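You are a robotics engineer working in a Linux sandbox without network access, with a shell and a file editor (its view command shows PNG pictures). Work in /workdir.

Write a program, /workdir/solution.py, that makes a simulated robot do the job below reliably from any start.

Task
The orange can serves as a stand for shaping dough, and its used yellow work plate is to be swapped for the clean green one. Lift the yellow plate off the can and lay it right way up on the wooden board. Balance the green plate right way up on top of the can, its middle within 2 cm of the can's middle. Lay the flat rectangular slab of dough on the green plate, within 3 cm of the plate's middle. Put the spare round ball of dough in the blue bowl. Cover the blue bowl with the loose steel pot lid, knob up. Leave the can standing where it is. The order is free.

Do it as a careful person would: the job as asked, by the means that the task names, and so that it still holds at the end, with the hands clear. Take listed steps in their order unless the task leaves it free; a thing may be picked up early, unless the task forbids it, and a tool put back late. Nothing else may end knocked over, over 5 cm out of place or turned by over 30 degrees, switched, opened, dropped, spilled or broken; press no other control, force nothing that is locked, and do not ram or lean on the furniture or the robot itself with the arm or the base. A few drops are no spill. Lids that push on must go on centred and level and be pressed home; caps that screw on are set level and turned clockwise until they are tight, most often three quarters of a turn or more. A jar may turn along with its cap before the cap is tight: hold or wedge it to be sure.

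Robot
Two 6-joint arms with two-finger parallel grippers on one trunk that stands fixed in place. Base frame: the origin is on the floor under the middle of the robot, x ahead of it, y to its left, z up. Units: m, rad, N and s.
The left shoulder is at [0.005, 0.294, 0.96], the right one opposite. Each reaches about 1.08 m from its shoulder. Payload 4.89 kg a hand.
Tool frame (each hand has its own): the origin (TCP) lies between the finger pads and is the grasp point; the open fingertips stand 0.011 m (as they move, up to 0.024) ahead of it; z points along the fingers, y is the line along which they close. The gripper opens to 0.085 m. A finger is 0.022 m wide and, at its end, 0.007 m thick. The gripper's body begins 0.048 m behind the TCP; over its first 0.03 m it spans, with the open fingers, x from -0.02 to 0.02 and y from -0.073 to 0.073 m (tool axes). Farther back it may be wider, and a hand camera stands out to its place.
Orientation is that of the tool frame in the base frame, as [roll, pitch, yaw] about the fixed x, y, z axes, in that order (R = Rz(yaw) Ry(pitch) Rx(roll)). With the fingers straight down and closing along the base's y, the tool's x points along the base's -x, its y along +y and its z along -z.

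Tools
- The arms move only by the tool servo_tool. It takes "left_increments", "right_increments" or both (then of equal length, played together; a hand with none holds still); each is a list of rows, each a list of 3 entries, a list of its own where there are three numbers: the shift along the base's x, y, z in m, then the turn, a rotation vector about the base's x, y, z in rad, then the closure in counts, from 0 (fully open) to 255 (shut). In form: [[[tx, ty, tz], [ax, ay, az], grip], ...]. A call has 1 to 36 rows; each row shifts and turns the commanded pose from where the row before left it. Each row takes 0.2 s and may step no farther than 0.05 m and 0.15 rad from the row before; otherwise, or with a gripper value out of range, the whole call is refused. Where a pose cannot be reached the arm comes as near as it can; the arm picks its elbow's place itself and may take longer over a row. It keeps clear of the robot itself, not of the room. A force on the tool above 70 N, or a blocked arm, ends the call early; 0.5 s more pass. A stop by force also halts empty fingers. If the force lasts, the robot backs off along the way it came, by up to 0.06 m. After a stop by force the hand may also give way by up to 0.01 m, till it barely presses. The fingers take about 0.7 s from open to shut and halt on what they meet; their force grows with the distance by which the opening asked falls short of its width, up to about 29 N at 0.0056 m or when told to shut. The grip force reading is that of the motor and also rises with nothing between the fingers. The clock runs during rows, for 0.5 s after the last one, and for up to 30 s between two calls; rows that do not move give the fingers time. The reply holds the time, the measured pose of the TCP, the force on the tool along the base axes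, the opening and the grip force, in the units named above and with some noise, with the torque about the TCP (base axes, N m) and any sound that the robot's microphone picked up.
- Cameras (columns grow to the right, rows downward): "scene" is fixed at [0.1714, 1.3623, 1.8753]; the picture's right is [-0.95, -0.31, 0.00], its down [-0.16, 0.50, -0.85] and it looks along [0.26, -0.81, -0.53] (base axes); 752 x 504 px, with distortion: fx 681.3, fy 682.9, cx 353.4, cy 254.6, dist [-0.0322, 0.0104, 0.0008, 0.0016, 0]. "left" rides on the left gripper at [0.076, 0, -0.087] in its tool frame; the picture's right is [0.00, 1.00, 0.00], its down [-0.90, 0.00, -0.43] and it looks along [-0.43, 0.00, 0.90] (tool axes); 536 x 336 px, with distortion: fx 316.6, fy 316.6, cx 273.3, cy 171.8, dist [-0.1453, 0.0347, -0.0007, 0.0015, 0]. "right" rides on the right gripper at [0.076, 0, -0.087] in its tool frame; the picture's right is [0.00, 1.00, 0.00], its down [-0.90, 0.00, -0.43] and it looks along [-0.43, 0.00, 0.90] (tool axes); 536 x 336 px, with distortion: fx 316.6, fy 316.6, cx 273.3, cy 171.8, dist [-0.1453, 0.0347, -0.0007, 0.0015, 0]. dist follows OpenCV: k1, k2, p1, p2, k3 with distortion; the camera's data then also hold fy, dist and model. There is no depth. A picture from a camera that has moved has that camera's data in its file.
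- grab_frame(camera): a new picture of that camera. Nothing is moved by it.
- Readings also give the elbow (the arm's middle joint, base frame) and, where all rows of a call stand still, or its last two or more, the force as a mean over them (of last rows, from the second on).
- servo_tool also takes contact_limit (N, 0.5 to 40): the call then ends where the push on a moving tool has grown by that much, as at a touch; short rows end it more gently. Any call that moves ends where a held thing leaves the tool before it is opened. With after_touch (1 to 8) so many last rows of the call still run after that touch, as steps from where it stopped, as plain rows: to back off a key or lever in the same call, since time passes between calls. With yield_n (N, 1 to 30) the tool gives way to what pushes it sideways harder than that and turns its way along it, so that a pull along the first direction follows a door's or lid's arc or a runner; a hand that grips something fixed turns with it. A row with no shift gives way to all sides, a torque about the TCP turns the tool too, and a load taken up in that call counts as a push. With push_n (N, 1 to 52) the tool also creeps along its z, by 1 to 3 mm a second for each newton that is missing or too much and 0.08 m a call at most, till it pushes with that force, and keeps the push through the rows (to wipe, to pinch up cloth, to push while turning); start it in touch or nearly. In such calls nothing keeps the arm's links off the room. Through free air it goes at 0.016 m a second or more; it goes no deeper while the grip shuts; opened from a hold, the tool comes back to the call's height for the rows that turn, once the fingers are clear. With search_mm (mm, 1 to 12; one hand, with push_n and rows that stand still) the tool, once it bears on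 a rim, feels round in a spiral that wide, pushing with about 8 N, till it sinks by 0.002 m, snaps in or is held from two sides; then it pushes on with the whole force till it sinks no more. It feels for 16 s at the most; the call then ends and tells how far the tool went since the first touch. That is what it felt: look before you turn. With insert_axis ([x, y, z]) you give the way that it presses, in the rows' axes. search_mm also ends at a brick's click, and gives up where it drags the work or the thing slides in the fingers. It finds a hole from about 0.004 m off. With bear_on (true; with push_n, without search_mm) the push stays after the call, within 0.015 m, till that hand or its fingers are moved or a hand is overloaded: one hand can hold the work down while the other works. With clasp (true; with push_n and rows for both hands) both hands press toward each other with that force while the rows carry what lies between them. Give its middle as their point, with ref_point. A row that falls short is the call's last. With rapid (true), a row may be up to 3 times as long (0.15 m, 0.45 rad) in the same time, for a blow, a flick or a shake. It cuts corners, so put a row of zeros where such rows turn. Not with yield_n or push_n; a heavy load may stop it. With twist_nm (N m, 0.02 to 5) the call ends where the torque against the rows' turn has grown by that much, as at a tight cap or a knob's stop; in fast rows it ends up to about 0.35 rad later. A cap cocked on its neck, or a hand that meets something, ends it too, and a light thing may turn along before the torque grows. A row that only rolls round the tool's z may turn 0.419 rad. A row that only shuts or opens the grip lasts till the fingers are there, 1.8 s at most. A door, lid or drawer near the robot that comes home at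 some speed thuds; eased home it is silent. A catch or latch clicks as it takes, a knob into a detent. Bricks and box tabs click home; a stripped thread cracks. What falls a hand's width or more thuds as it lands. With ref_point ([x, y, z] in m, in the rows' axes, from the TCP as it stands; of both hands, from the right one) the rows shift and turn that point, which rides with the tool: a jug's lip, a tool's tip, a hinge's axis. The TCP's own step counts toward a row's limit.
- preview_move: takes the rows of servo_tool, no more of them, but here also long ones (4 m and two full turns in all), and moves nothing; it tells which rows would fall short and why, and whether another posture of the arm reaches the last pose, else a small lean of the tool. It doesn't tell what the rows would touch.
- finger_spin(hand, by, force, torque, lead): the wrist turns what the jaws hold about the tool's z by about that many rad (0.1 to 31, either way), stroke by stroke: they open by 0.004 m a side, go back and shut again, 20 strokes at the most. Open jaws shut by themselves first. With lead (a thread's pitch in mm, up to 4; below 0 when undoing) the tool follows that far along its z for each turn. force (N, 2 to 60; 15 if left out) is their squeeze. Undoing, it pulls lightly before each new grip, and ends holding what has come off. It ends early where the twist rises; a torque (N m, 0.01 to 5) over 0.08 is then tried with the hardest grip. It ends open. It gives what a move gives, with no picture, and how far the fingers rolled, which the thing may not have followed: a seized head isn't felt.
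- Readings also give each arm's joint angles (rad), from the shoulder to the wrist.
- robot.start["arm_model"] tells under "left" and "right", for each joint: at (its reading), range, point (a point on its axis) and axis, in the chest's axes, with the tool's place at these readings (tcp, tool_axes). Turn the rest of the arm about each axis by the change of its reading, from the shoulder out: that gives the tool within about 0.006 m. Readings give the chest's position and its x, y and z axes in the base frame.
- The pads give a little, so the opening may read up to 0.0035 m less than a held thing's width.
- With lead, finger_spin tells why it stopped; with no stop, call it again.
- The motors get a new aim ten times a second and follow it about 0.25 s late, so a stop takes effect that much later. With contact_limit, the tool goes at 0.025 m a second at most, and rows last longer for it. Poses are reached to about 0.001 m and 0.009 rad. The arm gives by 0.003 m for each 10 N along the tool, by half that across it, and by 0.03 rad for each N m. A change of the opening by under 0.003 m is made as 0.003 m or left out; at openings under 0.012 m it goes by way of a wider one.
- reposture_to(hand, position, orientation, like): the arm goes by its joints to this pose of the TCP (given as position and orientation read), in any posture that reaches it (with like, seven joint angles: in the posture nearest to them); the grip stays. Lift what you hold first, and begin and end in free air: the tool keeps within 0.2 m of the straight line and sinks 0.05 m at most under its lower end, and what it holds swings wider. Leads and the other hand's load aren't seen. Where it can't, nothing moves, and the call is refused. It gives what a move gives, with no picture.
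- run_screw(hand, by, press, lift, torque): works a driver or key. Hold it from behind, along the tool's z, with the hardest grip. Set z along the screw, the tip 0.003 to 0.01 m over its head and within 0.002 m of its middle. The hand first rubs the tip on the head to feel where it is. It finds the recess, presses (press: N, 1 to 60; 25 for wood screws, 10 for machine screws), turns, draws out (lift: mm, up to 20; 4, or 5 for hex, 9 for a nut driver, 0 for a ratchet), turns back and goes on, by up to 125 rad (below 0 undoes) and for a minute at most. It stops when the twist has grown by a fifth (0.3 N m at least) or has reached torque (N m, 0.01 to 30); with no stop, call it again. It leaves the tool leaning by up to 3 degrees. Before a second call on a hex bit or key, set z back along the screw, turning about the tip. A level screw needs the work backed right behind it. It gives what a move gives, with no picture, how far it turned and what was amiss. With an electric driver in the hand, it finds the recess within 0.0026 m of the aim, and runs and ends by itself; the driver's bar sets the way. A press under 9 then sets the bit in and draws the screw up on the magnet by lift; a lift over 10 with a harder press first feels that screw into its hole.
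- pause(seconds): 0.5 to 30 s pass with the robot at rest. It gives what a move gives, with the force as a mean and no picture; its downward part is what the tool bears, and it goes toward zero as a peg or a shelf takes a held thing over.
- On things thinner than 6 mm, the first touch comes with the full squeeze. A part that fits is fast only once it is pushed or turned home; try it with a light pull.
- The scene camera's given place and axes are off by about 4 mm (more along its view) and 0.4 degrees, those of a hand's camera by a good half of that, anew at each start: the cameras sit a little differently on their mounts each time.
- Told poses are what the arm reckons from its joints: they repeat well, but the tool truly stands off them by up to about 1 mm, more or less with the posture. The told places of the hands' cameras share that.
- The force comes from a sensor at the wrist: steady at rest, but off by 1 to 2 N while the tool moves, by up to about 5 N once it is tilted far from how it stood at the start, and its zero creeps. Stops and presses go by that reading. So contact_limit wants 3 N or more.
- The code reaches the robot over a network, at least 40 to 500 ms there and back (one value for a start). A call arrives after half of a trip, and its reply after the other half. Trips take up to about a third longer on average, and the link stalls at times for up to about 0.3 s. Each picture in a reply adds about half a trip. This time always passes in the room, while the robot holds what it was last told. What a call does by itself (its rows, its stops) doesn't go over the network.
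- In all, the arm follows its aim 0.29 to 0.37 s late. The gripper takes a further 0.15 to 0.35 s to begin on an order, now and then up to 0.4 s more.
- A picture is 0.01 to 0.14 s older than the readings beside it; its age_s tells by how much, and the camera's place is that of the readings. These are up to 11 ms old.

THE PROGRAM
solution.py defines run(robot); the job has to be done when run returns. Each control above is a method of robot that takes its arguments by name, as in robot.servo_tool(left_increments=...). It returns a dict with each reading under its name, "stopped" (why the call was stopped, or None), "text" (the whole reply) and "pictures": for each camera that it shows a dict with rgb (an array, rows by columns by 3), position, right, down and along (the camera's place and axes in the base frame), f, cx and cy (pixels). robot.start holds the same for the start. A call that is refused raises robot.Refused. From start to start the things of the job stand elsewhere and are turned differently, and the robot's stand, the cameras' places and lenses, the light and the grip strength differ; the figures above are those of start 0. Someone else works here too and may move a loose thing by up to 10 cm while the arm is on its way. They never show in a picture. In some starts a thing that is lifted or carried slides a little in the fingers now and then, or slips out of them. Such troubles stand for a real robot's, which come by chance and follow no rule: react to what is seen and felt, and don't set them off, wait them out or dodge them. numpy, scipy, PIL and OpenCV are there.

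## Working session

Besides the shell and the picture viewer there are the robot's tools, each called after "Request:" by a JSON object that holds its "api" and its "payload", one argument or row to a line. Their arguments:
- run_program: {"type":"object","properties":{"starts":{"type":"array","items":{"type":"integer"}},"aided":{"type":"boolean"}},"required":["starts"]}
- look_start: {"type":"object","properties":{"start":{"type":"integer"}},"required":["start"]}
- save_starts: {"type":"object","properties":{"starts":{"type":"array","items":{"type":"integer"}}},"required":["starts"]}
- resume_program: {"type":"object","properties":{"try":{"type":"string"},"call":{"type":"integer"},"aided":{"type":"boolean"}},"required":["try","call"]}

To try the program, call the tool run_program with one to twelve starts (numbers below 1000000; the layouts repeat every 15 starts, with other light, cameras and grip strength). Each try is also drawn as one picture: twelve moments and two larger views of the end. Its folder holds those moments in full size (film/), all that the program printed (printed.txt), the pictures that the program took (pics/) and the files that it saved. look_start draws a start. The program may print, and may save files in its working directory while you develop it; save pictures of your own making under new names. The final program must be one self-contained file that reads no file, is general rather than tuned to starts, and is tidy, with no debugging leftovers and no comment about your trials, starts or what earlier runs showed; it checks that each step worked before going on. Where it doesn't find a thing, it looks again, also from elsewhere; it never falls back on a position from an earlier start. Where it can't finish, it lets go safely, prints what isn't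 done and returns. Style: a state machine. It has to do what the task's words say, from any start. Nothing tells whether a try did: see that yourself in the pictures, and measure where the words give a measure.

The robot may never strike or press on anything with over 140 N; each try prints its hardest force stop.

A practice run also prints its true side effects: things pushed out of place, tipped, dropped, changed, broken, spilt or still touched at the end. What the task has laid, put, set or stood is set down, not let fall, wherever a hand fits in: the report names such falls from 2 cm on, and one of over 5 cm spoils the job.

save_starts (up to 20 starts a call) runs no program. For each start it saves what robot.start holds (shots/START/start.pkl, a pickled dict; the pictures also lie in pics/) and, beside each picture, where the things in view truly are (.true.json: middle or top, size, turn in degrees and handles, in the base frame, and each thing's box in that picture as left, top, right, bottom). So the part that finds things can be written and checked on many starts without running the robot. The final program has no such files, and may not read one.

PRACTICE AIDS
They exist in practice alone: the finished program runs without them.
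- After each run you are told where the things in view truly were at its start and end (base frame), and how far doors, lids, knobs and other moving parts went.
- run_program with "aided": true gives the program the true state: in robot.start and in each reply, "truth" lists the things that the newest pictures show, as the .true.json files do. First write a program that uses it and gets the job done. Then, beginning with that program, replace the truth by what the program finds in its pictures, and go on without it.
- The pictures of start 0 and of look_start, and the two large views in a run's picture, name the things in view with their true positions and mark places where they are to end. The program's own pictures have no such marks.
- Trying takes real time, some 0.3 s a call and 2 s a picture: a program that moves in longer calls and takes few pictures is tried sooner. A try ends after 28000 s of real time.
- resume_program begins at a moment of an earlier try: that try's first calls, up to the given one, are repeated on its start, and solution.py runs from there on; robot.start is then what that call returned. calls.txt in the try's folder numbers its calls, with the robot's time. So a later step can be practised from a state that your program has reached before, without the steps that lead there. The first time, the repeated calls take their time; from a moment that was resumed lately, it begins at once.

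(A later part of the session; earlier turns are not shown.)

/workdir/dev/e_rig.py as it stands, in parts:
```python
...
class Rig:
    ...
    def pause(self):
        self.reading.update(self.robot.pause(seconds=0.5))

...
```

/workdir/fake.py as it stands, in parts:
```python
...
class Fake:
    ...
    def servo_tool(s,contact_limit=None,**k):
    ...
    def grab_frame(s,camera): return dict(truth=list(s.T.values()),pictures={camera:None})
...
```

```bash
cd /workdir && cat dev/f_task.py | head -330
```

```text
# ---------------------------------------------------------------- the job

STEPS = {
    "yellow": "lay the yellow plate on the board",
    "green": "balance the green plate on the can",
    "slab": "lay the slab of dough on the green plate",
    "ball": "put the ball of dough in the bowl",
    "lid": "cover the bowl with the lid",
}
SUPPORTS = {"yellow": "board", "green": "can", "slab": "green", "ball": "bowl", "lid": "bowl"}
CENTRED = {"yellow": 0.1, "green": 0.014, "slab": 0.023, "ball": 0.045, "lid": 0.014}    # leave room for error
REST_CAMERA = {"left": np.array([0.27, 0.42, 1.30]), "right": np.array([0.24, -0.25, 1.30])}
HOVER = 0.025           # height at which a carried thing waits over its place
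SQUEEZES = {"slab": (0.89, 1.7), "ball": (0.97, 2.1)}    # first opening by the width, and the force (N) that holds
NUDGE_COST = 0.01       # how much clearance it is worth to do without a push
RUN_UP = 0.008          # how far the pushing fingers go before they meet the slab
MOST_TRIES, MOST_VIEWS, MOST_SETBACKS = 8, 8, 30


def other_hand(hand):
    return HANDS[hand == "left"]


def aimed(camera_at, target, spin=0.0):
    """Tool pose(s) whose camera has the target a little above the picture's middle."""
    line = unit(target - camera_at)
    right = unit(np.cross(UP, line))
    spin = np.asarray(spin, float)[..., None]
    right = np.cos(spin) * right + np.sin(spin) * np.cross(line, right)
    along = unit(line + 0.16 * np.cross(line, right))
    R = np.stack([right, np.cross(along, right), along], -1) @ CAMERA_AXES
    return camera_at - R @ CAMERA_AT, R


def spots_for(name, support):
    """Places (x, y, z, cost) for the middle of a thing's underside on its support."""
    middle = seat(support, name)
    if name == "yellow":
        return [(*(middle + k * support.R[:, 0]), 0.2 * abs(k)) for k in (0, -0.03, 0.03)]
    if name == "ball":
        shifts = [0 * UP] + [0.012 * heading(a) for a in (0.4, -0.6, -1.6)]
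        return [(*(middle + above * UP + shift), 0.6 * above) for above in (0, 0.006, 0.014) for shift in shifts]
    return [(*middle, 0.0)]


def is_near(a, b, shift, swing):
    return np.linalg.norm(a[0] - b[0]) < shift and Rotation.from_matrix(a[1] @ b[1].T).magnitude() < swing


@dataclass
class Plan:
    name: str
    hand: str
    grasp: Poses
    score: float
    push: np.ndarray = None    # set where the thing is to be pushed by so much rather than taken

    @property
    def waiting(self):
        return way_out(self.name, self.grasp.p, self.grasp.R), self.grasp.R


def best_score(plans):
    return max((plan.score for plan in plans), default=-np.inf)


class Job:
    """The state machine. Each state is a method that returns the next state."""

    def __init__(self, robot):
        self.refused = robot.Refused
        self.rig = Rig(robot)
        self.eyes = Eyes(self.rig)
        self.things = self.eyes.things
        self.supports = dict(SUPPORTS)
        self.tries = dict.fromkeys(STEPS, 0)
        self.views = dict.fromkeys(SHAPES, 0)
        self.failed = {name: [] for name in STEPS}    # tool orientations with which a grasp did not hold
        self.setbacks = self.refusals = 0
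        self.glances = [0, 0, 0.12, -0.12, 0.24, 0]    # how far aside to aim in the looks that measure the room
        self.measured = self.made_room = False
        self.plan = self.missing = self.origin = self.place = None

    def run(self):
        state = self.begin
        while state:
            log('STATE', state.__name__, self.plan and (self.plan.name, self.plan.hand), self.rig.reading['time'])  # DEV
            try:
                state = state()
            except (Setback, self.refused) as setback:
                print(f"Setback in {state.__name__}: {setback}")
                log(f"SETBACK in {state.__name__}: {setback}")  # DEV
                self.setbacks += 1
                state = self.recover if self.setbacks < MOST_SETBACKS + 5 else None
        self.supports = SUPPORTS
        for name, words in STEPS.items():
            if not self.is_done(name):
                print(f"Not done: {words}.")

    # ---- what is known

    @property
    def held(self):
        return next(iter(self.eyes.carried.values()), None)

    def rests_on(self, name, support, within):
        if not (self.eyes.knows(name) and self.eyes.knows(support)):
            return False
        offset = self.things[name].p - seat(self.things[support], name)
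        return np.linalg.norm(offset[:2]) < within and abs(offset[2]) < {"ball": 0.025, "slab": 0.012}.get(name, 0.008)

    def is_done(self, name):
        support = self.supports[name]
        if name in self.eyes.carried or not self.rests_on(name, support, CENTRED[name]):
            return False
        thing, support = self.things[name], self.things[support]
        if name == "yellow" and np.any(np.abs((thing.p - support.p) @ support.R)[:2] > BOARD[:2] / 2 - 0.06):
            return False
        return name == "ball" or thing.tilt < 0.15

    def is_ready(self, name):
        if not (self.eyes.knows(name) and self.eyes.knows(self.supports[name])):
            return False
        if name == "green":
            return not self.rests_on("yellow", "can", 0.1)
        if name == "slab":
            return self.things["green"].tilt < 0.1
        if name == "ball":
            return not any(self.rests_on(cover, "bowl", 0.1) for cover in (*PLATES, "lid"))
        return name == "yellow" or self.is_done("ball")

    def under(self, thing):
        """The name of what a thing lies on."""
        supports = [other for other in self.eyes.others(thing.name) if self.eyes.bears(other, thing.name, thing.p)
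                    and abs(seat(other, thing.name)[2] - thing.p[2]) < 0.012]
        return supports[0].name if supports else "counter"

    def has_hold(self):
        """Whether the newest picture or the fingers tell that the thing is still in the hand."""
        held, hand = self.held, self.eyes.carrier
        if held.name in self.eyes.seen and np.linalg.norm(self.things[held.name].p - self.origin.p) > 0.006:
            depths = fingertip(held_width(held)) - np.array([0.002, 0.012])
            between_pads = lattice(np.array([-0.01, 0, 0.01])[:, None], 0, depths)
            if thing_distance(held, between_pads).min() < 0.004:
                return True
        if held.name in DOUGH:
            return self.rig.squeeze(hand) > 1.0 or self.rig.steady_squeeze(hand) > 0.4
        return self.rig.width(hand) > 0.5 * held_width(held)

    def rest_pose(self, hand, aside=0.0):
        return aimed(REST_CAMERA[hand], self.eyes.room.corner + [0.2, 0.36 + aside, 0.02])

    def space(self, hand, things=None, other_at_rest=False):
        other = other_hand(hand)
        hull = self.rig.arms[other].hull(*self.rest_pose(other), FULL_OPEN) if other_at_rest else self.rig.hull(other)
        return Space(self.rig.arms[hand], self.eyes.room, (things or self.things).values(), hull)

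    # ---- planning

    def rated_placements(self, space, held, things):
        support = things[self.supports[held.name]]
        options = placements(held, spots_for(held.name, support))
        return options, rate_placements(space.without(*self.riders(held.name)), held, options, support.name)

    def riders(self, name):
        """The pieces of dough that lie on a plate."""
        return [rider for rider in DOUGH
                if name in PLATES and (rider in self.eyes.carried or self.rests_on(rider, name, 0.08))]

    def plans(self, name, hands, things, pushes=3):
        """Ways to go on with a thing, the best first. A slab that is hemmed in is first pushed clear."""
        found = self.takings(name, hands, things)
        for later_pushes in range(pushes if name == "slab" else 0):
            if not found or (not later_pushes and best_score(found) < -NUDGE_COST):
                found += self.nudges(hands, things, later_pushes)
        return sorted(found, key=lambda plan: -plan.score)

    def nudges(self, hands, things, later_pushes):
        """Ways to push the slab over the counter to where it can be taken, after so many more pushes at most."""
        slab, found = things["slab"], []
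        if self.under(slab) != "counter":
            return found
        spaces = {hand: self.space(hand, things, other_at_rest=True) for hand in hands}
        for side, askew in product(np.arange(4) * np.pi / 2, (0, -0.35, 0.35, -0.7, 0.7)):
            ahead = heading(slab.yaw + side + askew)
            options = pushing_poses(slab, ahead)
            for far in (0.025, 0.05, 0.08, 0.11):
                push = (far + RUN_UP) * ahead
                rated = {hand: rate_pushes(space, slab, options, push) for hand, space in spaces.items()}
                if max(map(np.max, rated.values())) == -np.inf:
                    break
                pushed = replace(slab, p=slab.p + far * ahead)
                later = self.plans("slab", HANDS, dict(things, slab=pushed), later_pushes)
                then = best_score(later) - 0.03 * far - 0.006 * abs(askew)
                found += [Plan("slab", hand, options[i], min(scores[i], then) + 0.2 * scores[i] - NUDGE_COST, push)
                          for hand, scores in rated.items() for i in np.argsort(-scores)[:2]]
        return [plan for plan in found if plan.score > -np.inf]

    def takings(self, name, hands, things):
        """Ways to take a thing from which it can also be set down."""
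        found = []
        for hand in hands:
            space = self.space(hand, things, other_at_rest=True)
            options = grasps(things[name])
            scores = rate_grasps(space, things[name], options, self.under(things[name]))
            for R in self.failed[name]:
                scores -= 0.004 * (np.abs(options.R[..., 1] @ R[:, 1]) > 0.9) * (options.R[..., 2] @ R[:, 2] > 0.85)
            placed, best = {}, -np.inf
            for i in np.argsort(-scores)[:150]:
                if scores[i] == -np.inf or scores[i] < best - 0.004:
                    break
                style = 0 if name == "ball" else options.style[i]
                if style not in placed and len(placed) < 12:
                    held = expected_hold(things[name], options.p[i], options.R[i])
                    placed[style] = self.rated_placements(space, held, things)[1].max()
                score = min(scores[i], placed.get(style, -np.inf)) + 0.2 * scores[i]
                if score > -np.inf:
                    found.append(Plan(name, hand, options[i], score))
                    best = max(best, min(score, scores[i]))
        return found

    def slab_prospect(self, support=None):
        """The score of the best plan for the slab, with the green plate where it is or on a support."""
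        green = Thing("green", seat(self.things[support], "green"), np.eye(3)) if support else self.things["green"]
        return best_score(self.plans("slab", HANDS, dict(self.things, green=green)))

    def slab_comes_first(self):
        """Whether the green plate, once on the can, would be in the way of taking the slab."""
        afterwards = self.slab_prospect("can")
        return afterwards < 0.005 and self.slab_prospect() > afterwards + 0.003

    def green_should_move(self):
        """With no way to the slab: whether the green plate on the bowl would open one, or is there in vain."""
        if self.made_room:
            return self.supports["green"] == "bowl"
        bowl_is_open = self.eyes.knows("bowl") and not self.rests_on("lid", "bowl", 0.1)
        return bowl_is_open and self.slab_prospect("bowl") > -np.inf

    def shortlist(self, hand, options, scores, count=6):
        """Indices of a few good poses that differ in the arm's posture, the best and nearest first."""
        arm = self.rig.arms[hand]
        q = arm.joints(options.p, options.R)[0]
        scores = scores - 0.0015 * np.abs(q - arm.joints(*self.rig.pose(hand))[0]) @ JOINT_EFFORT
        chosen = []
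        while len(chosen) < count and scores.max() > -np.inf:
            chosen.append(int(np.argmax(scores)))
            scores = np.where(np.abs(q - q[chosen[-1]]) @ JOINT_EFFORT < 0.4, -np.inf, scores)
        return chosen

    # ---- moving

    def router(self, hand, width=None):
        space = self.space(hand)
        if self.held and hand == self.eyes.carrier:
            return Router(space.without(*self.eyes.carried), self.rig.width(hand), self.held)
        return Router(space, max(self.rig.asked[hand], width or 0))

    def travel(self, hand, pose, width=None):
        """Goes to a pose by a clear way. Returns False, without moving, where there is none."""
        router = self.router(hand, width)
        legs = router.find(self.rig.pose(hand), pose)
        if legs is None:
            log('  no route', hand, np.round(pose[0], 3), router.narrows[:2, 3].round(4))  # DEV
            return False
        if width is not None:
            self.rig.ask(hand, width)
        loaded = router.load is not None
        p, R = map(np.concatenate, zip(*legs))
        gaps = router.gaps(p, R)
        to_corner = np.concatenate([np.minimum(np.arange(len(leg)), np.arange(len(leg))[::-1]) for leg, _ in legs])
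        pace = np.minimum(0.9 * minimum_filter1d(gaps, 9), 0.008 + 0.003 * to_corner)
        pace = pace.clip(0.008, 0.024 if loaded else 0.034)
        log('  travel', hand, np.round(pose[0], 3), 'legs', [(len(l[0]), round(float(router.gaps(*l).min()), 4)) for l in legs])  # DEV
        halts = np.linspace(0, len(p) - 1, 2 + loaded * (len(p) // 30)).astype(int)
        for first, last in zip(halts, halts[1:]):
            if first:
                self.check_hold(*HANDS)
                if np.any(self.router(hand).gaps(p[first:], R[first:]) < np.minimum(0.5 * gaps[first:] - 0.002, 0.006)):
                    raise Setback("the way ahead is no longer clear")
            part = slice(first, last + 1)
            stopped = self.rig.play(hand, *paced(p[part], R[part], pace[part]))
            if stopped or np.linalg.norm(self.rig.pose(hand)[0] - p[last]) > 0.008:
                raise Setback(stopped or f"the {hand} hand fell short of its goal")
        return True

    def rest(self, hand, aside=0.0):
        now, pose = self.rig.pose(hand), self.rest_pose(hand, aside)
        if not is_near(now, pose, 0.01, 0.1):
            self.travel(hand, pose, FULL_OPEN if now[0][2] > COUNTER_TOP + 0.25 else None)

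    def view(self, hand, name, target):
        """Brings a hand's camera to where it has a free view of a thing's place."""
        around, rise, spin, far, _ = grid(np.radians(np.arange(0, 360, 20)), np.radians([25, 40, 55, 70, 85]),
                                          np.radians(np.arange(0, 360, 45)), [0.26, 0.34])
        offset = far[:, None] * (np.cos(rise)[:, None] * heading(around) + np.sin(rise)[:, None] * UP)
        p, R = aimed(target + offset, target, spin)
        space = self.space(hand)
        gap = space.clearance(p, R, FULL_OPEN)
        line = target + np.linspace(0.1, 0.8, 24)[:, None, None] * offset
        free = np.minimum(space.distance(line, len(offset), ("counter", name)).min(0), 0.04)
        effort = np.abs(space.arm.joints(p, R)[0] - space.arm.joints(*self.rig.pose(hand))[0]) @ JOINT_EFFORT
        score = 25 * free + (free > 0.003) + 0.6 * rise - 0.2 * effort - 2 * far
        score = np.where((gap > 0.02) & (effort > 0.3), score, -np.inf)
        return any(self.travel(hand, (p[i], R[i])) for i in np.argsort(-score)[:4] if score[i] > -np.inf)

    def back_out(self, hand, name):
        p, R = self.rig.pose(hand)
        return self.rig.straight(hand, way_out(name, p, R), R, 0.008)

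    def hover_over(self, options, scores):
        """Carries the held thing over the best of the placements that it can get to. Returns its index."""
        hand = self.eyes.carrier
        return next((i for i in self.shortlist(hand, options, scores)
                     if self.travel(hand, (options.p[i] + HOVER * UP, options.R[i]))), None)

    def check_hold(self, *cameras):
        self.eyes.look(*cameras)
        log('  hold', self.held.name, self.held.p.round(4), 'tilt %.1f' % np.degrees(self.things[self.held.name].tilt), 'seen', self.held.name in self.eyes.seen, 'w', self.rig.width(self.eyes.carrier), 'ff', self.rig.squeeze(self.eyes.carrier))  # DEV
        if not self.has_hold():
            raise Setback(f"the {self.held.name} has slipped out")

    def close_on_dough(self, hand, held):
        """Closes only a little short of the dough's width, and afresh a little further while that is too loose."""
        part, firm = SQUEEZES[held.name]
        width = part * held_width(held)
        firm += 0.3 * min(len(self.failed[held.name]), 2)
        for again in range(3):
            if again:
```

```bash
cd /workdir && cat dev/f_task.py | tail -n +331; cat dev/a_head.py
```

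```text
                self.rig.open_to(hand, float(self.plan.grasp.width))
            self.rig.open_to(hand, width)
            self.rig.cradling.add(hand)
            force = self.rig.steady_squeeze(hand)
            log('    squeeze', round(width, 4), self.rig.width(hand), round(force, 1))  # DEV
            if force > firm:
                return True
            width -= min(0.0015 * (firm + 0.8 - force), 0.003)
        return force > 0.6 * firm

    def close_on_solid(self, hand, held):
        self.rig.open_to(hand, 0.0)
        for _ in range(2):
            log('    closed', self.rig.width(hand), self.rig.squeeze(hand))  # DEV
            if abs(self.rig.width(hand) - held_width(held)) < (0.003 if held.name in PLATES else 0.006):
                return True
            self.rig.pause()
        return False

    # ---- states

    def begin(self):
        self.eyes.update()
        return self.measure

    def measure(self):
        """Overlooks the counter, aiming anew each time, till the room is firmly where it was expected."""
        if not self.glances:
            return None
        expected = self.eyes.room
        self.survey(self.glances.pop(0))
        room = self.eyes.room = measure_room(self.eyes.pictures)
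        log('  room', expected, room)  # DEV
        self.measured = room.firm and flat_distance(room.corner, expected.corner) < 0.03
        return self.choose if self.measured else self.measure

    def survey(self, aside=0.0):
        """Draws both hands back and looks with all cameras."""
        for hand in HANDS:
            self.rest(hand, aside)
        self.eyes.look(*MOUNTS)
        return self.choose if self.measured else self.measure

    def choose(self):
        """Looks for what is missing, goes on with what is held, or picks the next step that can be done."""
        giving_up = self.setbacks >= MOST_SETBACKS
        if self.is_done("slab") or self.tries["slab"] >= MOST_TRIES:
            self.supports["green"] = "can"
        waiting = [name for name in STEPS if not self.is_done(name) and self.tries[name] < MOST_TRIES]
        if self.held:
            needed = [self.supports[self.held.name]]
        else:
            needed = ["yellow", "board", "can"] if "yellow" in waiting else SHAPES
        self.views.update({name: 0 for name in SHAPES if self.eyes.knows(name)})
        missing = (name for name in needed if not self.eyes.knows(name) and self.views[name] < MOST_VIEWS)
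        self.missing = next(missing, None)
        if self.missing and not giving_up:
            return self.seek
        if self.held:
            return self.put_aside if giving_up or self.refusals > 3 or not self.eyes.knows(needed[0]) else self.carry
        self.eyes.orient_ball()
        ready = [name for name in waiting if self.is_ready(name) and not giving_up]
        if ready[:2] == ["green", "slab"] and self.slab_comes_first():
            ready = ready[1::-1] + ready[2:]
        for name in ready:
            plans = self.plans(name, HANDS, self.things)
            if plans:
                self.plan = plans[0]
                self.tries[name] += 1
                return self.reach
            if name == "slab" and self.green_should_move():
                return self.make_room
        return self.finish

    def make_room(self):
        """Sends the green plate back onto the bowl, out of the slab's way, or from there to the can for good."""
        self.supports["green"] = "can" if self.made_room else "bowl"
        self.made_room = True
        return self.choose

    def seek(self):
        """Looks for a thing where it was last and then, view by view, where it could be hidden."""
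        name = self.missing
        self.views[name] += 1
        target = self.things[name].p if name in self.things and self.views[name] == 1 else self.eyes.hiding_place(name)
        free = [hand for hand in HANDS if not (self.held and hand == self.eyes.carrier)]
        log('  seek', name, target.round(3))  # DEV
        for hand in sorted(free, key=lambda hand: np.linalg.norm(self.rig.pose(hand)[0] - target)):
            if other_hand(hand) in free:
                self.rest(other_hand(hand))
            if self.view(hand, name, target + 0.01 * UP):
                break
        self.eyes.look(*MOUNTS)
        return self.choose

    def reach(self):
        """Takes a close look, and brings the open fingers before the thing."""
        name, hand = self.plan.name, self.plan.hand
        self.rest(other_hand(hand))
        self.view(hand, name, self.things[name].at(0.03))
        self.eyes.look(*HANDS)
        self.eyes.orient_ball()
        for _ in range(4):
            before = self.things.get(name)
            plans = self.plans(name, [hand], self.things) if self.is_ready(name) and not self.is_done(name) else []
            plan = next((plan for plan in plans[:6] if self.travel(hand, plan.waiting, float(plan.grasp.width))), None)
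            if plan is None:
                break
            g = plan.grasp; log('  plan', name, hand, 'score %.4f w %.3f' % (plan.score, g.width), 'p', g.p.round(4), 'z', g.R[:, 2].round(2), 'y', g.R[:, 1].round(2))  # DEV
            self.eyes.look(*HANDS)
            if not self.eyes.knows(name):
                break
            thing = self.things[name]
            self.plan = replace(plan, grasp=plan.grasp.following(before, thing))
            rating = rate_grasps(self.space(hand), thing, self.plan.grasp[None], self.under(thing))[0]
            if is_near(self.plan.waiting, plan.waiting, 0.005, 0.1) and rating > -np.inf:
                return self.grasp if plan.push is None else self.nudge
        return self.choose

    def nudge(self):
        """Lowers the shut fingers behind the slab and pushes it gently."""
        hand, start, slab = self.plan.hand, self.plan.grasp, self.things["slab"]
        self.rig.straight(hand, *self.plan.waiting, 0.005)
        touched = self.rig.straight(hand, start.p, start.R, 0.005, contact_limit=4)
        if not touched:
            self.rig.straight(hand, start.p + self.plan.push, start.R, 0.005, contact_limit=5)
        p, ahead = self.rig.pose(hand)[0], unit(self.plan.push)
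        log('  nudged', (p - start.p).round(3), touched)  # DEV
        self.eyes.expect(replace(slab, p=slab.p + max((p - start.p) @ ahead - RUN_UP, 0) * ahead), 0.1 * LYING)
        self.rig.straight(hand, p - 0.004 * ahead, start.R, 0.005)
        self.back_out(hand, "slab")
        self.eyes.look(*HANDS)
        return self.choose

    def grasp(self):
        """Moves in by feel, makes sure that the thing is still there, and closes the fingers."""
        name, hand, grasp = self.plan.name, self.plan.hand, self.plan.grasp
        self.rig.straight(hand, *self.plan.waiting, 0.005)
        self.rig.straight(hand, grasp.p, grasp.R, 0.005, contact_limit=5)
        log('  at grasp err', np.round(self.rig.pose(hand)[0] - grasp.p, 4))  # DEV
        before = self.things[name]
        self.eyes.look(*HANDS)
        thing = self.things.get(name)
        if not self.eyes.knows(name) or not is_near((before.p, before.R), (thing.p, thing.R), 0.006, 0.15):
            raise Setback(f"the {name} has moved")
        held = expected_hold(thing, *self.rig.pose(hand))
        arrived = np.linalg.norm(self.rig.pose(hand)[0] - grasp.p) < 0.004
        if not (arrived and (self.close_on_dough if name in DOUGH else self.close_on_solid)(hand, held)):
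            self.failed[name].append(grasp.R)
            raise Setback(f"the fingers did not get a grip on the {name}")
        self.origin, self.refusals = thing, 0
        self.eyes.take_up(hand, held, self.riders(name))
        return self.lift

    def lift(self):
        """Draws the thing clear of its neighbours and raises it, again if it droops onto its support."""
        hand = self.eyes.carrier
        aside = np.vstack([0 * UP, *(far * heading(np.arange(16) * np.pi / 8) for far in (0.005, 0.01))])
        for again in range(3):
            router, (p, R) = self.router(hand), self.rig.pose(hand)
            frames, below = np.tile(R, (len(aside), 1, 1)), ("counter", self.under(self.origin))
            gaps = np.min([router.space.clearance(p + rise * UP + aside, frames, router.width, router.load, below)
                           for rise in (0.003, 0.01, 0.018)], axis=0)
            best = np.argmax(np.minimum(gaps, 0.008) - 0.2 * np.linalg.norm(aside, axis=1))
            if again and (gaps[best] < LEAST_GAP or router.gaps(p[None], R[None])[0] > 0.005):
                break
            path = p + aside[best] + np.array([0.002, 0.004, 0.008, 0.013, 0.018])[:, None] * UP
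            log('  lift', aside[best].round(3), gaps[[0, best]].round(4))  # DEV
            stopped = self.rig.play(hand, path, frames[:len(path)])
            if stopped:
                raise Setback(stopped)
            self.check_hold(*HANDS)
        return self.choose

    def carry(self):
        """Brings the thing over its place, and corrects for how it hangs and for where the place now is."""
        hand, support = self.eyes.carrier, self.supports[self.held.name]
        chosen = None
        for _ in range(5):
            options, scores = self.rated_placements(self.router(hand).space, self.held, self.things)
            if chosen is not None and scores[chosen] > -np.inf:
                self.place = options[chosen]
                log('  place score %.4f' % scores[chosen], 'p', self.place.p.round(4), 'z', self.place.R[:, 2].round(2))  # DEV
                swing = 0.25 if self.held.name in DOUGH else 0.1
                if is_near(self.rig.pose(hand), (self.place.p + HOVER * UP, self.place.R), 0.008, swing):
                    return self.set_down
            if chosen is not None:
                scores -= 0.01 * Rotation.from_matrix(options.R @ self.rig.pose(hand)[1].T).magnitude()
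                scores[chosen] += 0.002
            chosen = self.hover_over(options, scores)
            if chosen is None:
                return self.put_aside
            self.check_hold(*HANDS)
            if not self.eyes.knows(support):
                return self.choose
        raise Setback(f"the {self.held.name} does not stay over its place")

    def set_down(self):
        """Lowers the thing till it touches, and makes sure that it has come to its place."""
        name, hand, place = self.held.name, self.eyes.carrier, self.place
        support = self.supports[name]
        self.rig.straight(hand, place.p + HOVER * UP, place.R, 0.005)
        before = self.things[support]
        self.rig.straight(hand, place.p - 0.008 * UP, place.R, 0.004, contact_limit=5 if name == "lid" else 3)
        log('  down err', np.round(self.rig.pose(hand)[0] - place.p, 4), 'F', self.rig.reading[hand + '_wrist_force'], 'w', self.rig.width(hand))  # DEV
        self.check_hold(*HANDS)
        if not self.eyes.knows(support) or flat_distance(before.p, self.things[support].p) > 0.008:
            raise Setback(f"the {support} has moved")
        if self.rig.pose(hand)[0][2] - place.p[2] > 0.009 + 0.002 * self.refusals:
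            self.refusals += 1
            raise Setback(f"the {name} met something above its place")
        return self.release

    def put_aside(self):
        """Sets the thing down where it came from or on a free part of the counter, or else right below."""
        hand, held = self.eyes.carrier, self.held
        free = self.eyes.room.spots(np.arange(0.1, 0.4, 0.07), np.arange(0.12, 0.75, 0.07))
        options = placements(held, [(*self.origin.p, 0.0)] + [(*spot, 0.005) for spot in free])
        chosen = None
        if self.setbacks < MOST_SETBACKS + 2:
            scores = rate_placements(self.router(hand).space, held, options, self.under(self.origin))
            chosen = self.hover_over(options, scores)
        self.failed[held.name].append(self.plan.grasp.R)
        p, R = self.rig.pose(hand)
        drop = HOVER if chosen is not None else absolute(held, p, R).p[2] - COUNTER_TOP
        self.rig.straight(hand, p - (drop + 0.008) * UP, R, 0.004, contact_limit=3)
        return self.release

    def release(self):
        """Opens the fingers a little, draws back and looks at how the thing lies."""
        name, hand, width = self.held.name, self.eyes.carrier, release_width(self.held)
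        self.eyes.let_go()
        self.rig.open_to(hand, width, 0.003 * UP if name in PLATES else 0 * UP)
        stopped = self.back_out(hand, name)
        if stopped:
            raise Setback(stopped)
        self.eyes.look(*HANDS)
        return self.choose

    def recover(self):
        """Goes on with a thing that is still held; else draws the empty hand back and looks afresh."""
        self.rig.pause()
        if self.held:
            hand = self.eyes.carrier
            self.eyes.look(*MOUNTS)
            log('  hold', self.held.name, self.held.p.round(4), 'seen', self.held.name in self.eyes.seen, 'w', self.rig.width(hand), 'ff', self.rig.squeeze(hand))  # DEV
            if self.has_hold():
                p, R = self.rig.pose(hand)
                return self.lift if self.router(hand).gaps(p[None], R[None])[0] < 0.003 else self.choose
            self.failed[self.held.name].append(self.plan.grasp.R)
            self.eyes.let_go()
        if self.plan and self.rig.pose(self.plan.hand)[0][2] < COUNTER_TOP + 0.2:
            hand, name = self.plan.hand, self.plan.name
            self.rig.open_to(hand, max(self.rig.asked[hand], float(self.plan.grasp.width)))
            p, R = self.rig.pose(hand)
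            gaps = self.router(hand).gaps(np.array([p, way_out(name, p, R)]), np.array([R, R]))
            if gaps[1] > min(gaps[0], 0.003):
                self.back_out(hand, name)
        return self.survey

    def finish(self):
        """Draws both hands back, and takes up again whatever a last look shows to be undone."""
        done = [name for name in STEPS if self.is_done(name)]
        self.survey()
        if all(map(self.is_done, done)):
            return None
        raise Setback("a finished step has come undone")


def run(robot):
    Job(robot).run()
"""Swap the plate on the can, lay the slab on it, put the ball in the bowl and cover it.

A state machine looks, picks the next unfinished step, plans it against a model of the
room, carries it out with guarded moves and checks the outcome in new pictures.
"""
from dataclasses import dataclass, replace
from functools import reduce
from heapq import heappop, heappush
from itertools import product

import cv2
import numpy as np
from scipy.linalg import block_diag
from scipy.ndimage import gaussian_filter1d, map_coordinates, minimum_filter1d
from scipy.spatial.transform import Rotation, Slerp

UP = np.array([0.0, 0.0, 1.0])
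HANDS = ("left", "right")

# Sizes of the counter and the things (m).
COUNTER_TOP, UPSTAND_H = 0.90, 0.05
PLATE_R, PLATE_H, PLATE_FOOT_R = 0.090, 0.023, 0.043
CAN_R, CAN_H = 0.045, 0.115
BOWL_R, BOWL_H, BOWL_FOOT_R = 0.069, 0.061, 0.035
LID_R, LID_H, KNOB_R, KNOB_H = 0.089, 0.045, 0.019, 0.011
BOARD = np.array([0.26, 0.18, 0.016])
SLAB = np.array([0.08, 0.05, 0.018])
BALL_R, BALL_H = 0.028, 0.035
PLATES = ("yellow", "green")
DOUGH = ("slab", "ball")

# The gripper and its camera, in the tool frame.
FULL_OPEN = 0.0853
CAMERA_AT = np.array([0.076, 0.0, -0.087])
CAMERA_AXES = np.array([[0.0, 1.0, 0.0], [-0.9035, 0.0, -0.4286], [-0.4286, 0.0, 0.9035]])


def unit(v):
    v = np.asarray(v, float)
    return v / np.maximum(np.linalg.norm(v, axis=-1, keepdims=True), 1e-12)


def dot(a, b):
    return np.einsum("...i,...i->...", a, b)


def turn(rotvec):
    return Rotation.from_rotvec(rotvec).as_matrix()


def heading(angle):
    """Horizontal unit vector(s) at an angle from the base's x."""
    angle = np.asarray(angle, float)
    return np.stack([np.cos(angle), np.sin(angle), np.zeros_like(angle)], -1)


def tool_frame(closing, pointing):
    """Tool orientation(s) with the fingers along `pointing`, closing along `closing`."""
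    z = unit(pointing)
    y = unit(closing - dot(closing, z)[..., None] * z)
    return np.stack([np.cross(y, z), y, z], -1)


def righting(axis):
    """The smallest rotation that brings an axis upright."""
    swing = np.cross(axis, UP)
    return turn(unit(swing) * np.arctan2(np.linalg.norm(swing), axis[2]))


def lattice(x, y, z):
    return np.stack(np.broadcast_arrays(x, y, z), -1)


def flat_distance(a, b):
    return float(np.hypot(a[0] - b[0], a[1] - b[1]))


@dataclass
class Thing:
    """A thing's pose: the middle of its underside and its own axes."""
    name: str
    p: np.ndarray
    R: np.ndarray

    def at(self, height):
        return self.p + height * self.R[:, 2]

    def plus(self, change):
        return Thing(self.name, self.p + change[:3], turn(change[3:]) @ self.R)

    def minus(self, other):
        """The shift and the turn that lead from another pose to this one."""
        return np.concatenate([self.p - other.p, Rotation.from_matrix(self.R @ other.R.T).as_rotvec()])

    @property
    def tilt(self):
        return float(np.arccos(np.clip(self.R[2, 2], -1, 1)))

    @property
    def yaw(self):
        return float(np.arctan2(self.R[1, 0], self.R[0, 0]))


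@dataclass
class Room:
    """The x of the counter's front edge and the y of the side wall."""
    front: float
    wall: float
    firm: bool = False    # whether the pictures left no doubt about it

    @property
    def corner(self):
        return np.array([self.front, self.wall, COUNTER_TOP])

    def spots(self, back, aside):
        """Points on the counter at all these distances from its front edge and from the side wall."""
        return (self.corner + lattice(back[:, None], aside, 0)).reshape(-1, 3)
```

```bash
cd /workdir && ls runs | tr '\n' ' ' && for f in dev/ex5.py dev/ex6.py dev/ex7.py dev/ex8.py dev/ex9.py probe1.py; do echo "== $f"; cat $f; done
```

```text
002_start0 003_start0 004_start0 004_start1 004_start3 005_start0 006_start0 007_start10 007_start11 007_start12 007_start13 007_start14 007_start2 007_start4 007_start5 007_start6 007_start7 007_start8 007_start9 008_start2 009_start14 010_start14 011_start12 012_start12 013_start0 013_start2 014_start0 014_start15 014_start30 014_start45 014_start60 014_start75 015_start1 015_start11 015_start3 015_start5 016_start1 016_start3 016_start4 016_start6 016_start7 016_start8 017_start7 018_start7 019_start7 020_start7 021_start10 021_start105 021_start107 021_start12 021_start13 021_start14 021_start4 021_start7 021_start8 021_start9 022_start7 023_start7 024_start7 025_start7 026_start7 027_start13 028_start13 029_start7 030_start10 030_start105 030_start107 030_start13 030_start4 030_start7 030_start8 030_start9 031_start13 031_start17 031_start20 031_start26 031_start31 031_start33 031_start36 031_start39 031_start7 031_start8 032_start201 032_start202 032_start203 032_start204 032_start205 032_start206 032_start207 032_start208 032_start209 032_start210 033_start203 033_start204 033_start208 033_start209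 034_start0 034_start13 034_start2 034_start8 034_start9 035_start301 035_start302 035_start303 035_start304 035_start305 035_start306 035_start308 035_start309 035_start311 035_start313 035_start314 035_start315 036_start401 036_start402 036_start403 036_start404 036_start405 036_start406 036_start407 036_start408 036_start409 036_start410 036_start411 036_start412 037_start401 037_start406 037_start413 037_start414 037_start415 037_start416 037_start417 037_start418 037_start419 037_start420 037_start421 037_start426 038_start420 039_start420 040_start415 041_start415 042_start415 == dev/ex5.py

import os
def run(robot):
    k=next(k for k in range(99) if not os.path.exists('/tmp/claim%d'%k) and not os.system('mkdir /tmp/claim%d 2>/dev/null'%k))
    ang,bw,sw=TESTS[k%len(TESTS)]
    job=Job(robot); rig=job.rig; T=job.things; job.begin()
    for name,asks in (('ball',bw),('slab',sw)):
        h='left'
        job.view(h,T[name].at(0.02)); job.eyes.look(*HANDS)
        tell=lambda: '%.1f/%.1f'%(1000*rig.width(h),rig.squeeze(h))
        th=T[name]; o=grasps(th); sc=rate_grasps(job.space(h),th,o,'counter')
        rel=np.degrees(np.arctan2(o.R[:,1,1],o.R[:,0,1]))
        if name=='ball': sc[np.abs((rel-ang+90)%180-90)>5.1]=-np.inf
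        for i in job.shortlist(h,o,sc):
            g=o[i]
            if job.travel(h,(way_out(name,g.p,g.R),g.R),float(g.width)): break
        else:
            print(ang,'none'); continue
        job.eyes.look(*HANDS); g=g.following(th,T[name]); th=T[name]
        rig.straight(h,way_out(name,g.p,g.R),g.R,0.01); rig.straight(h,g.p,g.R,0.01)
        out=['%s dir %d lean %d ask %s'%(name,rel[i]%180,np.degrees(np.arccos(-g.R[2,2])),asks)]
        for w in asks:
            s=rig.open_to(h,w/1000); rig.pause(); out.append(tell()+'!'*bool(s))
        out.append('|')
        for dz,pace in ((0.018,0.006),(0.06,0.024),(0.02,0.024),(0.06,0.024),(0.02,0.024),(0.06,0.024),(0.02,0.024)):
            s=rig.straight(h,g.p+dz*UP,g.R,pace); out.append(tell()+'!'*bool(s))
        rig.picture(h); t=DEV['raw'][name]; out.append('z %.3f tilt %s'%(t['centre'][2],t['tilt']))
        rig.straight(h,g.p+0.001*UP,g.R,0.006); rig.open_to(h,float(g.width)); rig.straight(h,way_out(name,g.p,g.R),g.R,0.02); job.eyes.look(h)
        print(' '.join(out))
== dev/ex6.py
import numpy as np
def run(robot):
    h='right'; out=[]
    cnt=lambda w:int(round(255*(1-w/85.3)))
    def row(w,dz=0.0,n=1): return robot.servo_tool(**{h+'_increments':[[[0,0,dz/n],[0,0,0],cnt(w)]]*n})
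    t=robot.start['time']
    for w in ASKS:
        r=row(w); dt=r['time']-t; rs=[robot.pause(seconds=0.5) for _ in range(3)]; t=rs[-1]['time']
        print(w,'dt %.1f'%dt,' '.join('%.1f/%.1f'%(1000*q[h+'_grip_width'],q[h+'_finger_force']) for q in [r]+rs),rs[-1][h+'_wrist_force'])
== dev/ex7.py
import sys,os
sys.path.insert(0,'/workdir')
def run(robot):
    here=os.getcwd(); os.chdir('/workdir')
    from st import S,restore,np
    from t1 import mkjob
    os.chdir(here); S.log=lambda *a:None
    e,d=restore('021_start13',72); e.update(); job=mkjob(e); rig=job.rig; rig.robot=robot; h='left'; rig.asked[h]=0.0712
    tell=lambda: '%.1f/%.1f'%(1000*rig.width(h),rig.squeeze(h))
    play=rig.play
    def slow(hand,P,R,**k):
        for i in range(0,min(len(P),21),CH):
            s=play(hand,P[i:i+CH],R[i:i+CH],**k); print(i,rig.pose(h)[0].round(3),tell(),rig.reading[h+'_wrist_force'],s)
        raise SystemExit
    rig.play=slow
    try: job.carry()
    except SystemExit: pass
== dev/ex8.py
def run(robot):
    cnt=lambda w:int(round(255*(1-w/85.3)))
    tell=lambda q:'%.1f/%.1f%s'%(1000*q[h+'_grip_width'],q[h+'_finger_force'],'!' if q['stopped'] else '')
    row=lambda w,dz,n=1: robot.servo_tool(**{h+'_increments':[[[0,0,dz/n],[0,0,0],cnt(w)]]*n})
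    for dz,w0,w in TESTS:
        out=[]
        for k in range(10):
            t=row(w0,0)['time']; a=row(w,dz*(-1)**k); b=robot.pause(seconds=1.0)
            out.append('%s(%.1f)%s'%(tell(a),a['time']-t,tell(b)))
        print(dz,w0,w,*out)
== dev/ex9.py

def run(robot):
    rnd=np.random.default_rng(int(1e4*abs(robot.start['left_position'][0]))+int(robot.start['pictures']['scene']['rgb'].sum())%1000)
    job=Job(robot); rig=job.rig; T=job.things; job.begin()
    for name,asks in (('ball',(52.5,51,49.5)),('slab',(47.5,46.3,45))):
        for k,w in enumerate(asks):
          try:
            if not job.eyes.knows(name): break
            if k==0:
                h=max(HANDS,key=lambda h:rate_grasps(job.space(h,None,True),T[name],grasps(T[name]),'counter').max()+0.003*rnd.random())
                job.view(h,name,T[name].at(0.02)); job.eyes.look(*HANDS)
            tell=lambda: '%.1f/%.1f'%(1000*rig.width(h),rig.squeeze(h))
            th=T[name]; o=grasps(th); sc=rate_grasps(job.space(h),th,o,'counter')
            rel=np.degrees(np.arctan2(o.R[:,1,1],o.R[:,0,1]))
            if name=='ball': sc-=0.01*(np.abs((rel-rnd.uniform(0,180)+90)%180-90)>15)
            else: sc[o.width>0.08]=-np.inf
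            for i in job.shortlist(h,o,sc):
                g=o[i]
                if job.travel(h,(way_out(name,g.p,g.R),g.R),float(g.width)): break
            else:
                log('R',name,'none'); break
            job.eyes.look(*HANDS); g=g.following(th,T[name]); th=T[name]
            rig.straight(h,way_out(name,g.p,g.R),g.R,0.01); rig.straight(h,g.p,g.R,0.01); rig.picture(h); t0=dict(DEV['raw'][name]); n0=DEV['n']
            s=rig.open_to(h,w/1000); out=['%s n%d dir %3d lean %2d ask %.1f'%(name,n0,(rel[i]-t0['yaw']-91)%180,np.degrees(np.arccos(-g.R[2,2])),w),tell()+'!'*bool(s)]
            f=rig.mean_squeeze(h); out.append('> %.1f/%.1f |'%(1000*rig.width(h),f)); rig.asked[h]=rig.width(h)
            for dz,pace in ((0.018,0.005),(0.045,0.024),(0.02,0.024),(0.045,0.024),(0.02,0.024),(0.045,0.024),(0.02,0.024)):
                s=rig.straight(h,g.p+dz*UP,g.R,pace); out.append('%.1f'%rig.squeeze(h)+'!'*bool(s))
            rig.picture(h); t=DEV['raw'][name]; out.append('w %.1f sank %.0f tilt %s'%(1000*rig.width(h),1000*(t0['centre'][2]+0.02-t['centre'][2]),t['tilt']))
            log('R',' '.join(out))
            rig.straight(h,g.p+0.002*UP,g.R,0.006,contact_limit=3); rig.open_to(h,float(g.width)); rig.straight(h,way_out(name,g.p,g.R),g.R,0.02); job.eyes.look(*HANDS)
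          except Setback as e: log('R setback',e); break
        job.rest(h)
== probe1.py
import numpy as np
def run(robot):
    s=robot.start
    print('start',s['time'],s['left_grip_width'],s['left_finger_force'],s['left_wrist_force'],'| right',s['right_grip_width'],s['right_finger_force'])
    o=[]
    for _ in range(8):
        r=robot.pause(seconds=0.5); o.append((r['left_grip_width'],r['left_finger_force']))
    print(o)
```

```bash
cd /workdir && for r in 017_start7 018_start7 019_start7 020_start7 022_start7 023_start7 024_start7 025_start7 026_start7 029_start7; do echo "== $r"; head -c 1500 runs/$r/printed.txt; done
```

```text
== 017_start7
taken
56.0: 55.9/0.1 55.9/0.2 t149.0 | 52.5: 52.0/0.3 52.0/0.3 t152.0 | 49.0: 47.3/1.2 47.3/0.7 t155.0 | 45.5: 44.9/1.7 44.9/1.6 t157.6 | 42.0: 42.4/3.1 42.4/3.4 t160.2 | 
56.0: 56.4/0.0 56.4/0.1 t162.9 | 52.5: 52.4/0.0 52.4/0.1 t165.9 | 49.0: 49.6/1.0 49.6/1.1 t168.8 | 45.5: 48.8/8.6 44.9/2.3 t171.6 | 42.0: 45.6/0.0 41.5/1.1 t174.8 | 38.5: 39.1/2.6 38.9/1.2 t178.1 | 
56.0: 55.9/0.1 55.9/0.1 t180.9 | 52.5: 52.8/0.0 52.8/0.1 t183.8 | 49.0: 48.8/0.0 48.8/0.0 t186.4 | 45.5: 46.0/0.0 46.0/0.0 t189.3 | 42.0: 42.4/0.4 42.0/0.5 t192.4 | == 018_start7
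['stopped', 'text', 'every row is in reach', 'pictures'] every row is in reach
['stopped', 'text', 'taken', 'pictures']
== 019_start7
66.0: 66.0/0.0 66.0/0.1 66.0/0.1 t 148.8
62.5: 61.9/0.2 61.9/0.0 61.9/0.1 t 152.9
59.0: 59.2/0.0 59.2/0.0 59.2/0.1 t 157.0
55.5: 55.2/0.1 55.2/0.0 55.2/0.0 t 161.1
70.0: 70.1/0.1 70.1/0.0 70.1/0.0 t 164.9
55.5: 55.2/0.2 55.2/0.1 55.2/0.0 t 168.8
70.0: 70.1/0.1 70.1/0.0 70.1/0.1 t 172.9
55.5: 55.2/0.0 55.2/0.1 55.2/0.0 t 176.9
52.5: 52.0/0.2 52.0/0.1 52.0/0.3 t 181.0
49.0: 47.3/1.4 47.3/1.0 47.3/1.1 t 185.1
45.5: 44.9/1.4 44.9/2.0 44.9/1.7 44.9/1.8 44.9/1.8 44.9/1.9 44.9/1.6 t 188.7
45.5: 44.9/2.0 44.9/2.2 44.9/2.1 44.9/2.2 44.9/1.5 44.9/1.6 44.9/1.8 t 197.0
42.0: 42.4/3.4 42.4/3.8 42.4/3.3 42.4/3.6 42.4/3.3 42.4/3.9 42.4/4.0 t 205.8
42.0: 42.4/3.9 42.4/4.0 42.4/3.6 42.4/3.5 42.4/3.4 42.4/4.0 42.4/3.9 t 214.2
56.0: 56.4/0.1 56.4/0.0 56.4/0.1 t 223.1
45.5: 46.0/1.3 46.0/1.4 46.0/1.6 t 227.0
56.0: 55.6/0.2 55.6/0.0 55.6/0.1 t 230.9
45.5: 43.7/3.1 43.7/2.9 43.7/3.1 t 234.8
70.0: 69.6/0.0 69.6/0.0 69.6/0.1 t 238.9
45.5: 44.9/1.5 44.9/1.7 44.9/2.0 t 243.0
70.0: 69.6/0.0 69.6/0.2 69.6/0.1 t 246.8
45.5: 44.4/1.6 44.4/2.3 44.4/2.3 t 250.7
== 020_start7

ask 0.0465: 46.4/1.6 (47.3/2.0)46.8/1.0 46.0/0.9 46.4/1.2 46.8/0.8 46.0/1.2 45.6/1.1 46.0/1.0 46.4/1.0 46.8/0.8 46.8/0.9 46.4/1.0 45.6/1.5 45.6/1.0 
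ask 0.0455: 45.1/2.0 45.6/1.0 46.0/1.2 44.9/1.6 45.6/0.4 44.9/1.8 44.9/1.0 44.9/1.3 44.9/1.0 44.9/0.8 45.1/1.7 45.6/0.9 46.0/1.0 46.0/0.9 
ask 0.0445: 43.7/2.2 44.9/0.7 43.9/1.5 43.7/1.9 43.7/1.7 43.9/1.7 44.4/0.9 44.9/0.9 43.7/1.5 43.7/1.7 43.9/1.5 (43.7/2.9)43.2/1.8 44.9/1.3 43.7/2.5 
ask 0.0435: 43.9/1.4 43.9/2.1 42.0/3.1 42.0/2.7 42.0/3.1 43.7/2.1 42.4/2.6 43.9/1.9 43.7/1.5 42.8/2.3 42.4/2.7 43.9/1.5 42.0/3.0 43.9/1.8 
ask 0.0425: 41.3/3.7 43.2/1.9 42.8/1.9 41.3/3.3 43.2/2.5 42.4/1.5 (43.7/1.6)43.2/0.6 42.8/1.2 41.5/2.0 42.0/1.4 42.8/1.6 41.3/1.6 42.8/1.8 43.2/1.0 == 022_start7
0.0473 2.7
== 023_start7
['stopped', 'text', 'every row is in reach', 'pictures']
Traceback (most recent call last):
  File "solution.py", line 11, in run
    for i in range(6): note(fast())
                       ~~~~^^^^^^^^
  File "solution.py", line 3, in note
    def note(r): out.append('%.2f:%.1f/%.1f%s'%(r['time']-t0[0],1000*r[h+'_grip_width'],r[h+'_finger_force'],'!' if r.get('stopped') else '')); return r
                                                ~^^^^^^^^
KeyError: 'time'
== 024_start7
0.0716 0.0
== 025_start7
64 dt 1.5 63.6/0.0 63.6/0.1 63.6/0.1 63.6/0.2 [-0.3, 0.6, 0.4]
60 dt 1.7 59.5/0.0 59.5/0.1 59.5/0.0 59.5/0.0 [-0.2, 0.5, 0.4]
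56.5 dt 1.6 56.9/0.8 56.9/0.6 56.9/0.4 56.9/0.4 [-0.2, 0.2, 0.5]
53 dt 1.5 52.0/2.1 51.6/1.6 51.6/2.0 51.6/1.7 [0.1, 0.3, 1.6]
49.5 dt 1.2 49.6/2.5 49.9/2.7 49.9/2.5 49.9/2.5 [-0.3, 0.5, 1.1]
== 026_start7
58 dt 1.5 57.6/0.0 57.6/0.1 57.6/0.1 57.6/0.2 [-0.3, 0.6, 0.4]
53.5 dt 1.3 51.6/19.5 54.0/1.4 54.0/0.7 54.0/0.4 [-0.1, 0.3, -0.1]
50.4 dt 1.9 51.2/0.4 51.2/0.9 51.2/1.2 51.2/1.5 [-0.6, 0.1, -0.5]
47.3 dt 2.3 52.0/1.5 47.3/2.0 47.5/2.5 47.5/2.3 [-0.4, 0.6, 1.2]
== 029_start7
0.0003 72 51 51.6/1.6(1.6)51.6/1.4 51.6/2.4(1.4)51.2/2.0 49.6/3.4(1.6)49.6/2.5 51.2/2.7(1.5)51.2/1.7 49.9/2.7(1.8)49.9/2.4 51.6/2.6(1.7)51.6/1.3 49.6/3.5(1.7)49.2/2.6 49.9/2.3(2.0)49.9/2.4 51.2/1.9(1.7)51.2/1.0 50.8/0.4!(2.4)50.8/0.8
0.0003 61 51 48.0/17.2(1.5)51.2/0.7 50.4/1.3(1.7)50.4/1.2 50.8/0.9(1.7)50.8/1.4 51.2/1.3(1.5)50.8/0.4 50.4/1.6(1.6)49.9/0.7 50.4/1.1(1.6)50.4/0.5 49.9/1.0(1.7)49.9/0.7 50.4/1.0!(1.9)50.4/0.9 50.4/1.8(1.5)49.9/0.3 51.2/0.4(1.4)51.2/0.7
0 72 51 48.4/17.6(1.5)50.8/0.4 51.2/1.3(1.4)51.2/0.8 50.8/0.1!(2.4)50.8/0.3 51.2/0.6(1.4)51.2/1.0 51.2/0.0!(2.0)51.2/0.1 51.2/0.9!(2.5)50.8/0.5 50.8/0.6!(2.2)50.8/0.9 51.2/0.5(1.7)51.2/0.2 50.8/0.5!(2.2)50.8/0.5 51.2/0.9(1.7)51.2/0.6
0 61 51 51.2/0.4!(2.0)50.8/0.3 50.8/0.6!(2.0)50.8/0.3 51.2/0.9(1.4)51.2/0.3 49.9/2.2(1.4)49.6/1.0 51.2/1.5(1.4)50.8/0.6 50.8/0.1!(2.2)50.8/0.3 50.8/0.3!(2.1)50.8/0.9 51.2/1.0(1.4)51.2/0.2 50.8/0.4!(2.0)50.8/0.1 50.8/0.8(1.5)50.8/0.6
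```

```bash
cd /workdir && sed -n 76,90p runs/037_start420/calls.txt | cut -c1-260; sed -n 118,136p runs/037_start415/calls.txt | cut -c1-260; ls runs/037_start420 runs/038_start420
```

```text
76 153.1 s servo_tool
77 155.8 s servo_tool
78 156.0 s grab_frame
79 156.2 s grab_frame
80 158.7 s servo_tool
81 159.8 s pause
82 160.9 s pause
83 162.1 s pause
84 163.2 s pause
85 164.5 s servo_tool
86 166.1 s servo_tool
87 167.2 s pause
88 168.3 s pause
89 169.4 s pause
90 170.6 s pause
118 192.8 s servo_tool
119 192.9 s grab_frame
120 193.0 s grab_frame
121 194.7 s servo_tool
122 195.8 s pause
123 196.9 s pause
124 198.0 s pause
125 199.1 s pause
126 200.4 s servo_tool
127 202.6 s servo_tool
128 203.7 s pause
129 204.8 s pause
130 205.9 s pause
131 207.0 s pause
132 208.4 s servo_tool
133 209.7 s servo_tool
134 210.8 s pause
135 211.9 s pause
136 213.0 s pause
runs/037_start420:
calls.txt
film
film.png
pics
printed.txt
solution.py

runs/038_start420:
calls.txt
film
film.png
printed.txt
solution.py
```

```bash
cd /workdir && cat > solution.py <<'EOF'
import numpy as np, json
def run(robot):
    cnt=lambda w:int(round(255*(1-w/85.3)))
    H=('left','right'); out=[]
    def rows(rs): return robot.servo_tool(**{h+'_increments':[[[0,0,dz],[0,0,0],cnt(w)] for dz,w in rs] for h in H})
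    g=robot.grab_frame(camera='left'); print(list(g.keys()))
    rd=lambda r,t:[round(r['time']-t,2)]+[(round(1000*r[h+'_grip_width'],1),r[h+'_finger_force']) for h in H]
    for name,rs in (('grip',[(0,51)]),('shift',[(0.003,51)])):
        for k in range(8):
            t=rows([(-rs[0][0],72),(0,72),(0,72)])['time']
            seq=[rd(rows(rs),t)]
            if 'left_grip_width' in g:
                for _ in range(6): seq.append(rd(robot.grab_frame(camera='left'),t))
            seq.append(rd(robot.pause(seconds=0.5),t))
            out.append((name,seq))
    json.dump(out,open('g.json','w'))
EOF
```

```text
(no output)
```

Request:
{"api": "run_program", "payload": {
  "starts": [420]
}}

```text
start 420: the program ran to its end; ended at 68 s after 49 calls; force stops 0; side effects: none; picture: runs/043_start420/film.png
truly, at the start (base frame, m): fruit plate middle [0.63, 0.03, 1.026], turned -90.0 degrees; wooden board middle [0.561, 0.227, 0.908], turned -95.0 degrees; bread plate middle [0.6, -0.2, 0.964], turned -90.0 degrees; peach can middle [0.63, 0.03, 0.957], turned -90.0 degrees; dough slab middle [0.753, -0.23, 0.909], turned 95.0 degrees; dough ball middle [0.807, -0.077, 0.917], turned -91.0 degrees; soup bowl middle [0.6, -0.2, 0.931], turned -90.0 degrees; pot lid middle [0.795, 0.09, 0.922], turned -90.0 degrees; strainer middle [0.65, -0.373, 1.291], turned -90.0 degrees; silicone pot grip middle [0.4, -0.493, 1.051], turned -90.0 degrees; tea strainer middle [0.82, -0.385, 1.279], turned -90.0 degrees
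truly, at the end (base frame, m): fruit plate middle [0.63, 0.03, 1.026], turned -90.0 degrees; wooden board middle [0.561, 0.227, 0.908], turned -95.0 degrees; bread plate middle [0.6, -0.2, 0.964], turned -90.0 degrees; peach can middle [0.63, 0.03, 0.957], turned -90.0 degrees; dough slab middle [0.753, -0.23, 0.909], turned 95.0 degrees; dough ball middle [0.807, -0.077, 0.917], turned -91.0 degrees; soup bowl middle [0.6, -0.2, 0.931], turned -90.0 degrees; pot lid middle [0.795, 0.09, 0.922], turned -90.0 degrees; strainer middle [0.65, -0.373, 1.291], turned -90.0 degrees; silicone pot grip middle [0.4, -0.493, 1.051], turned -90.0 degrees; tea strainer middle [0.82, -0.385, 1.279], turned -90.0 degrees
['stopped', 'text', 'taken', 'pictures']
```

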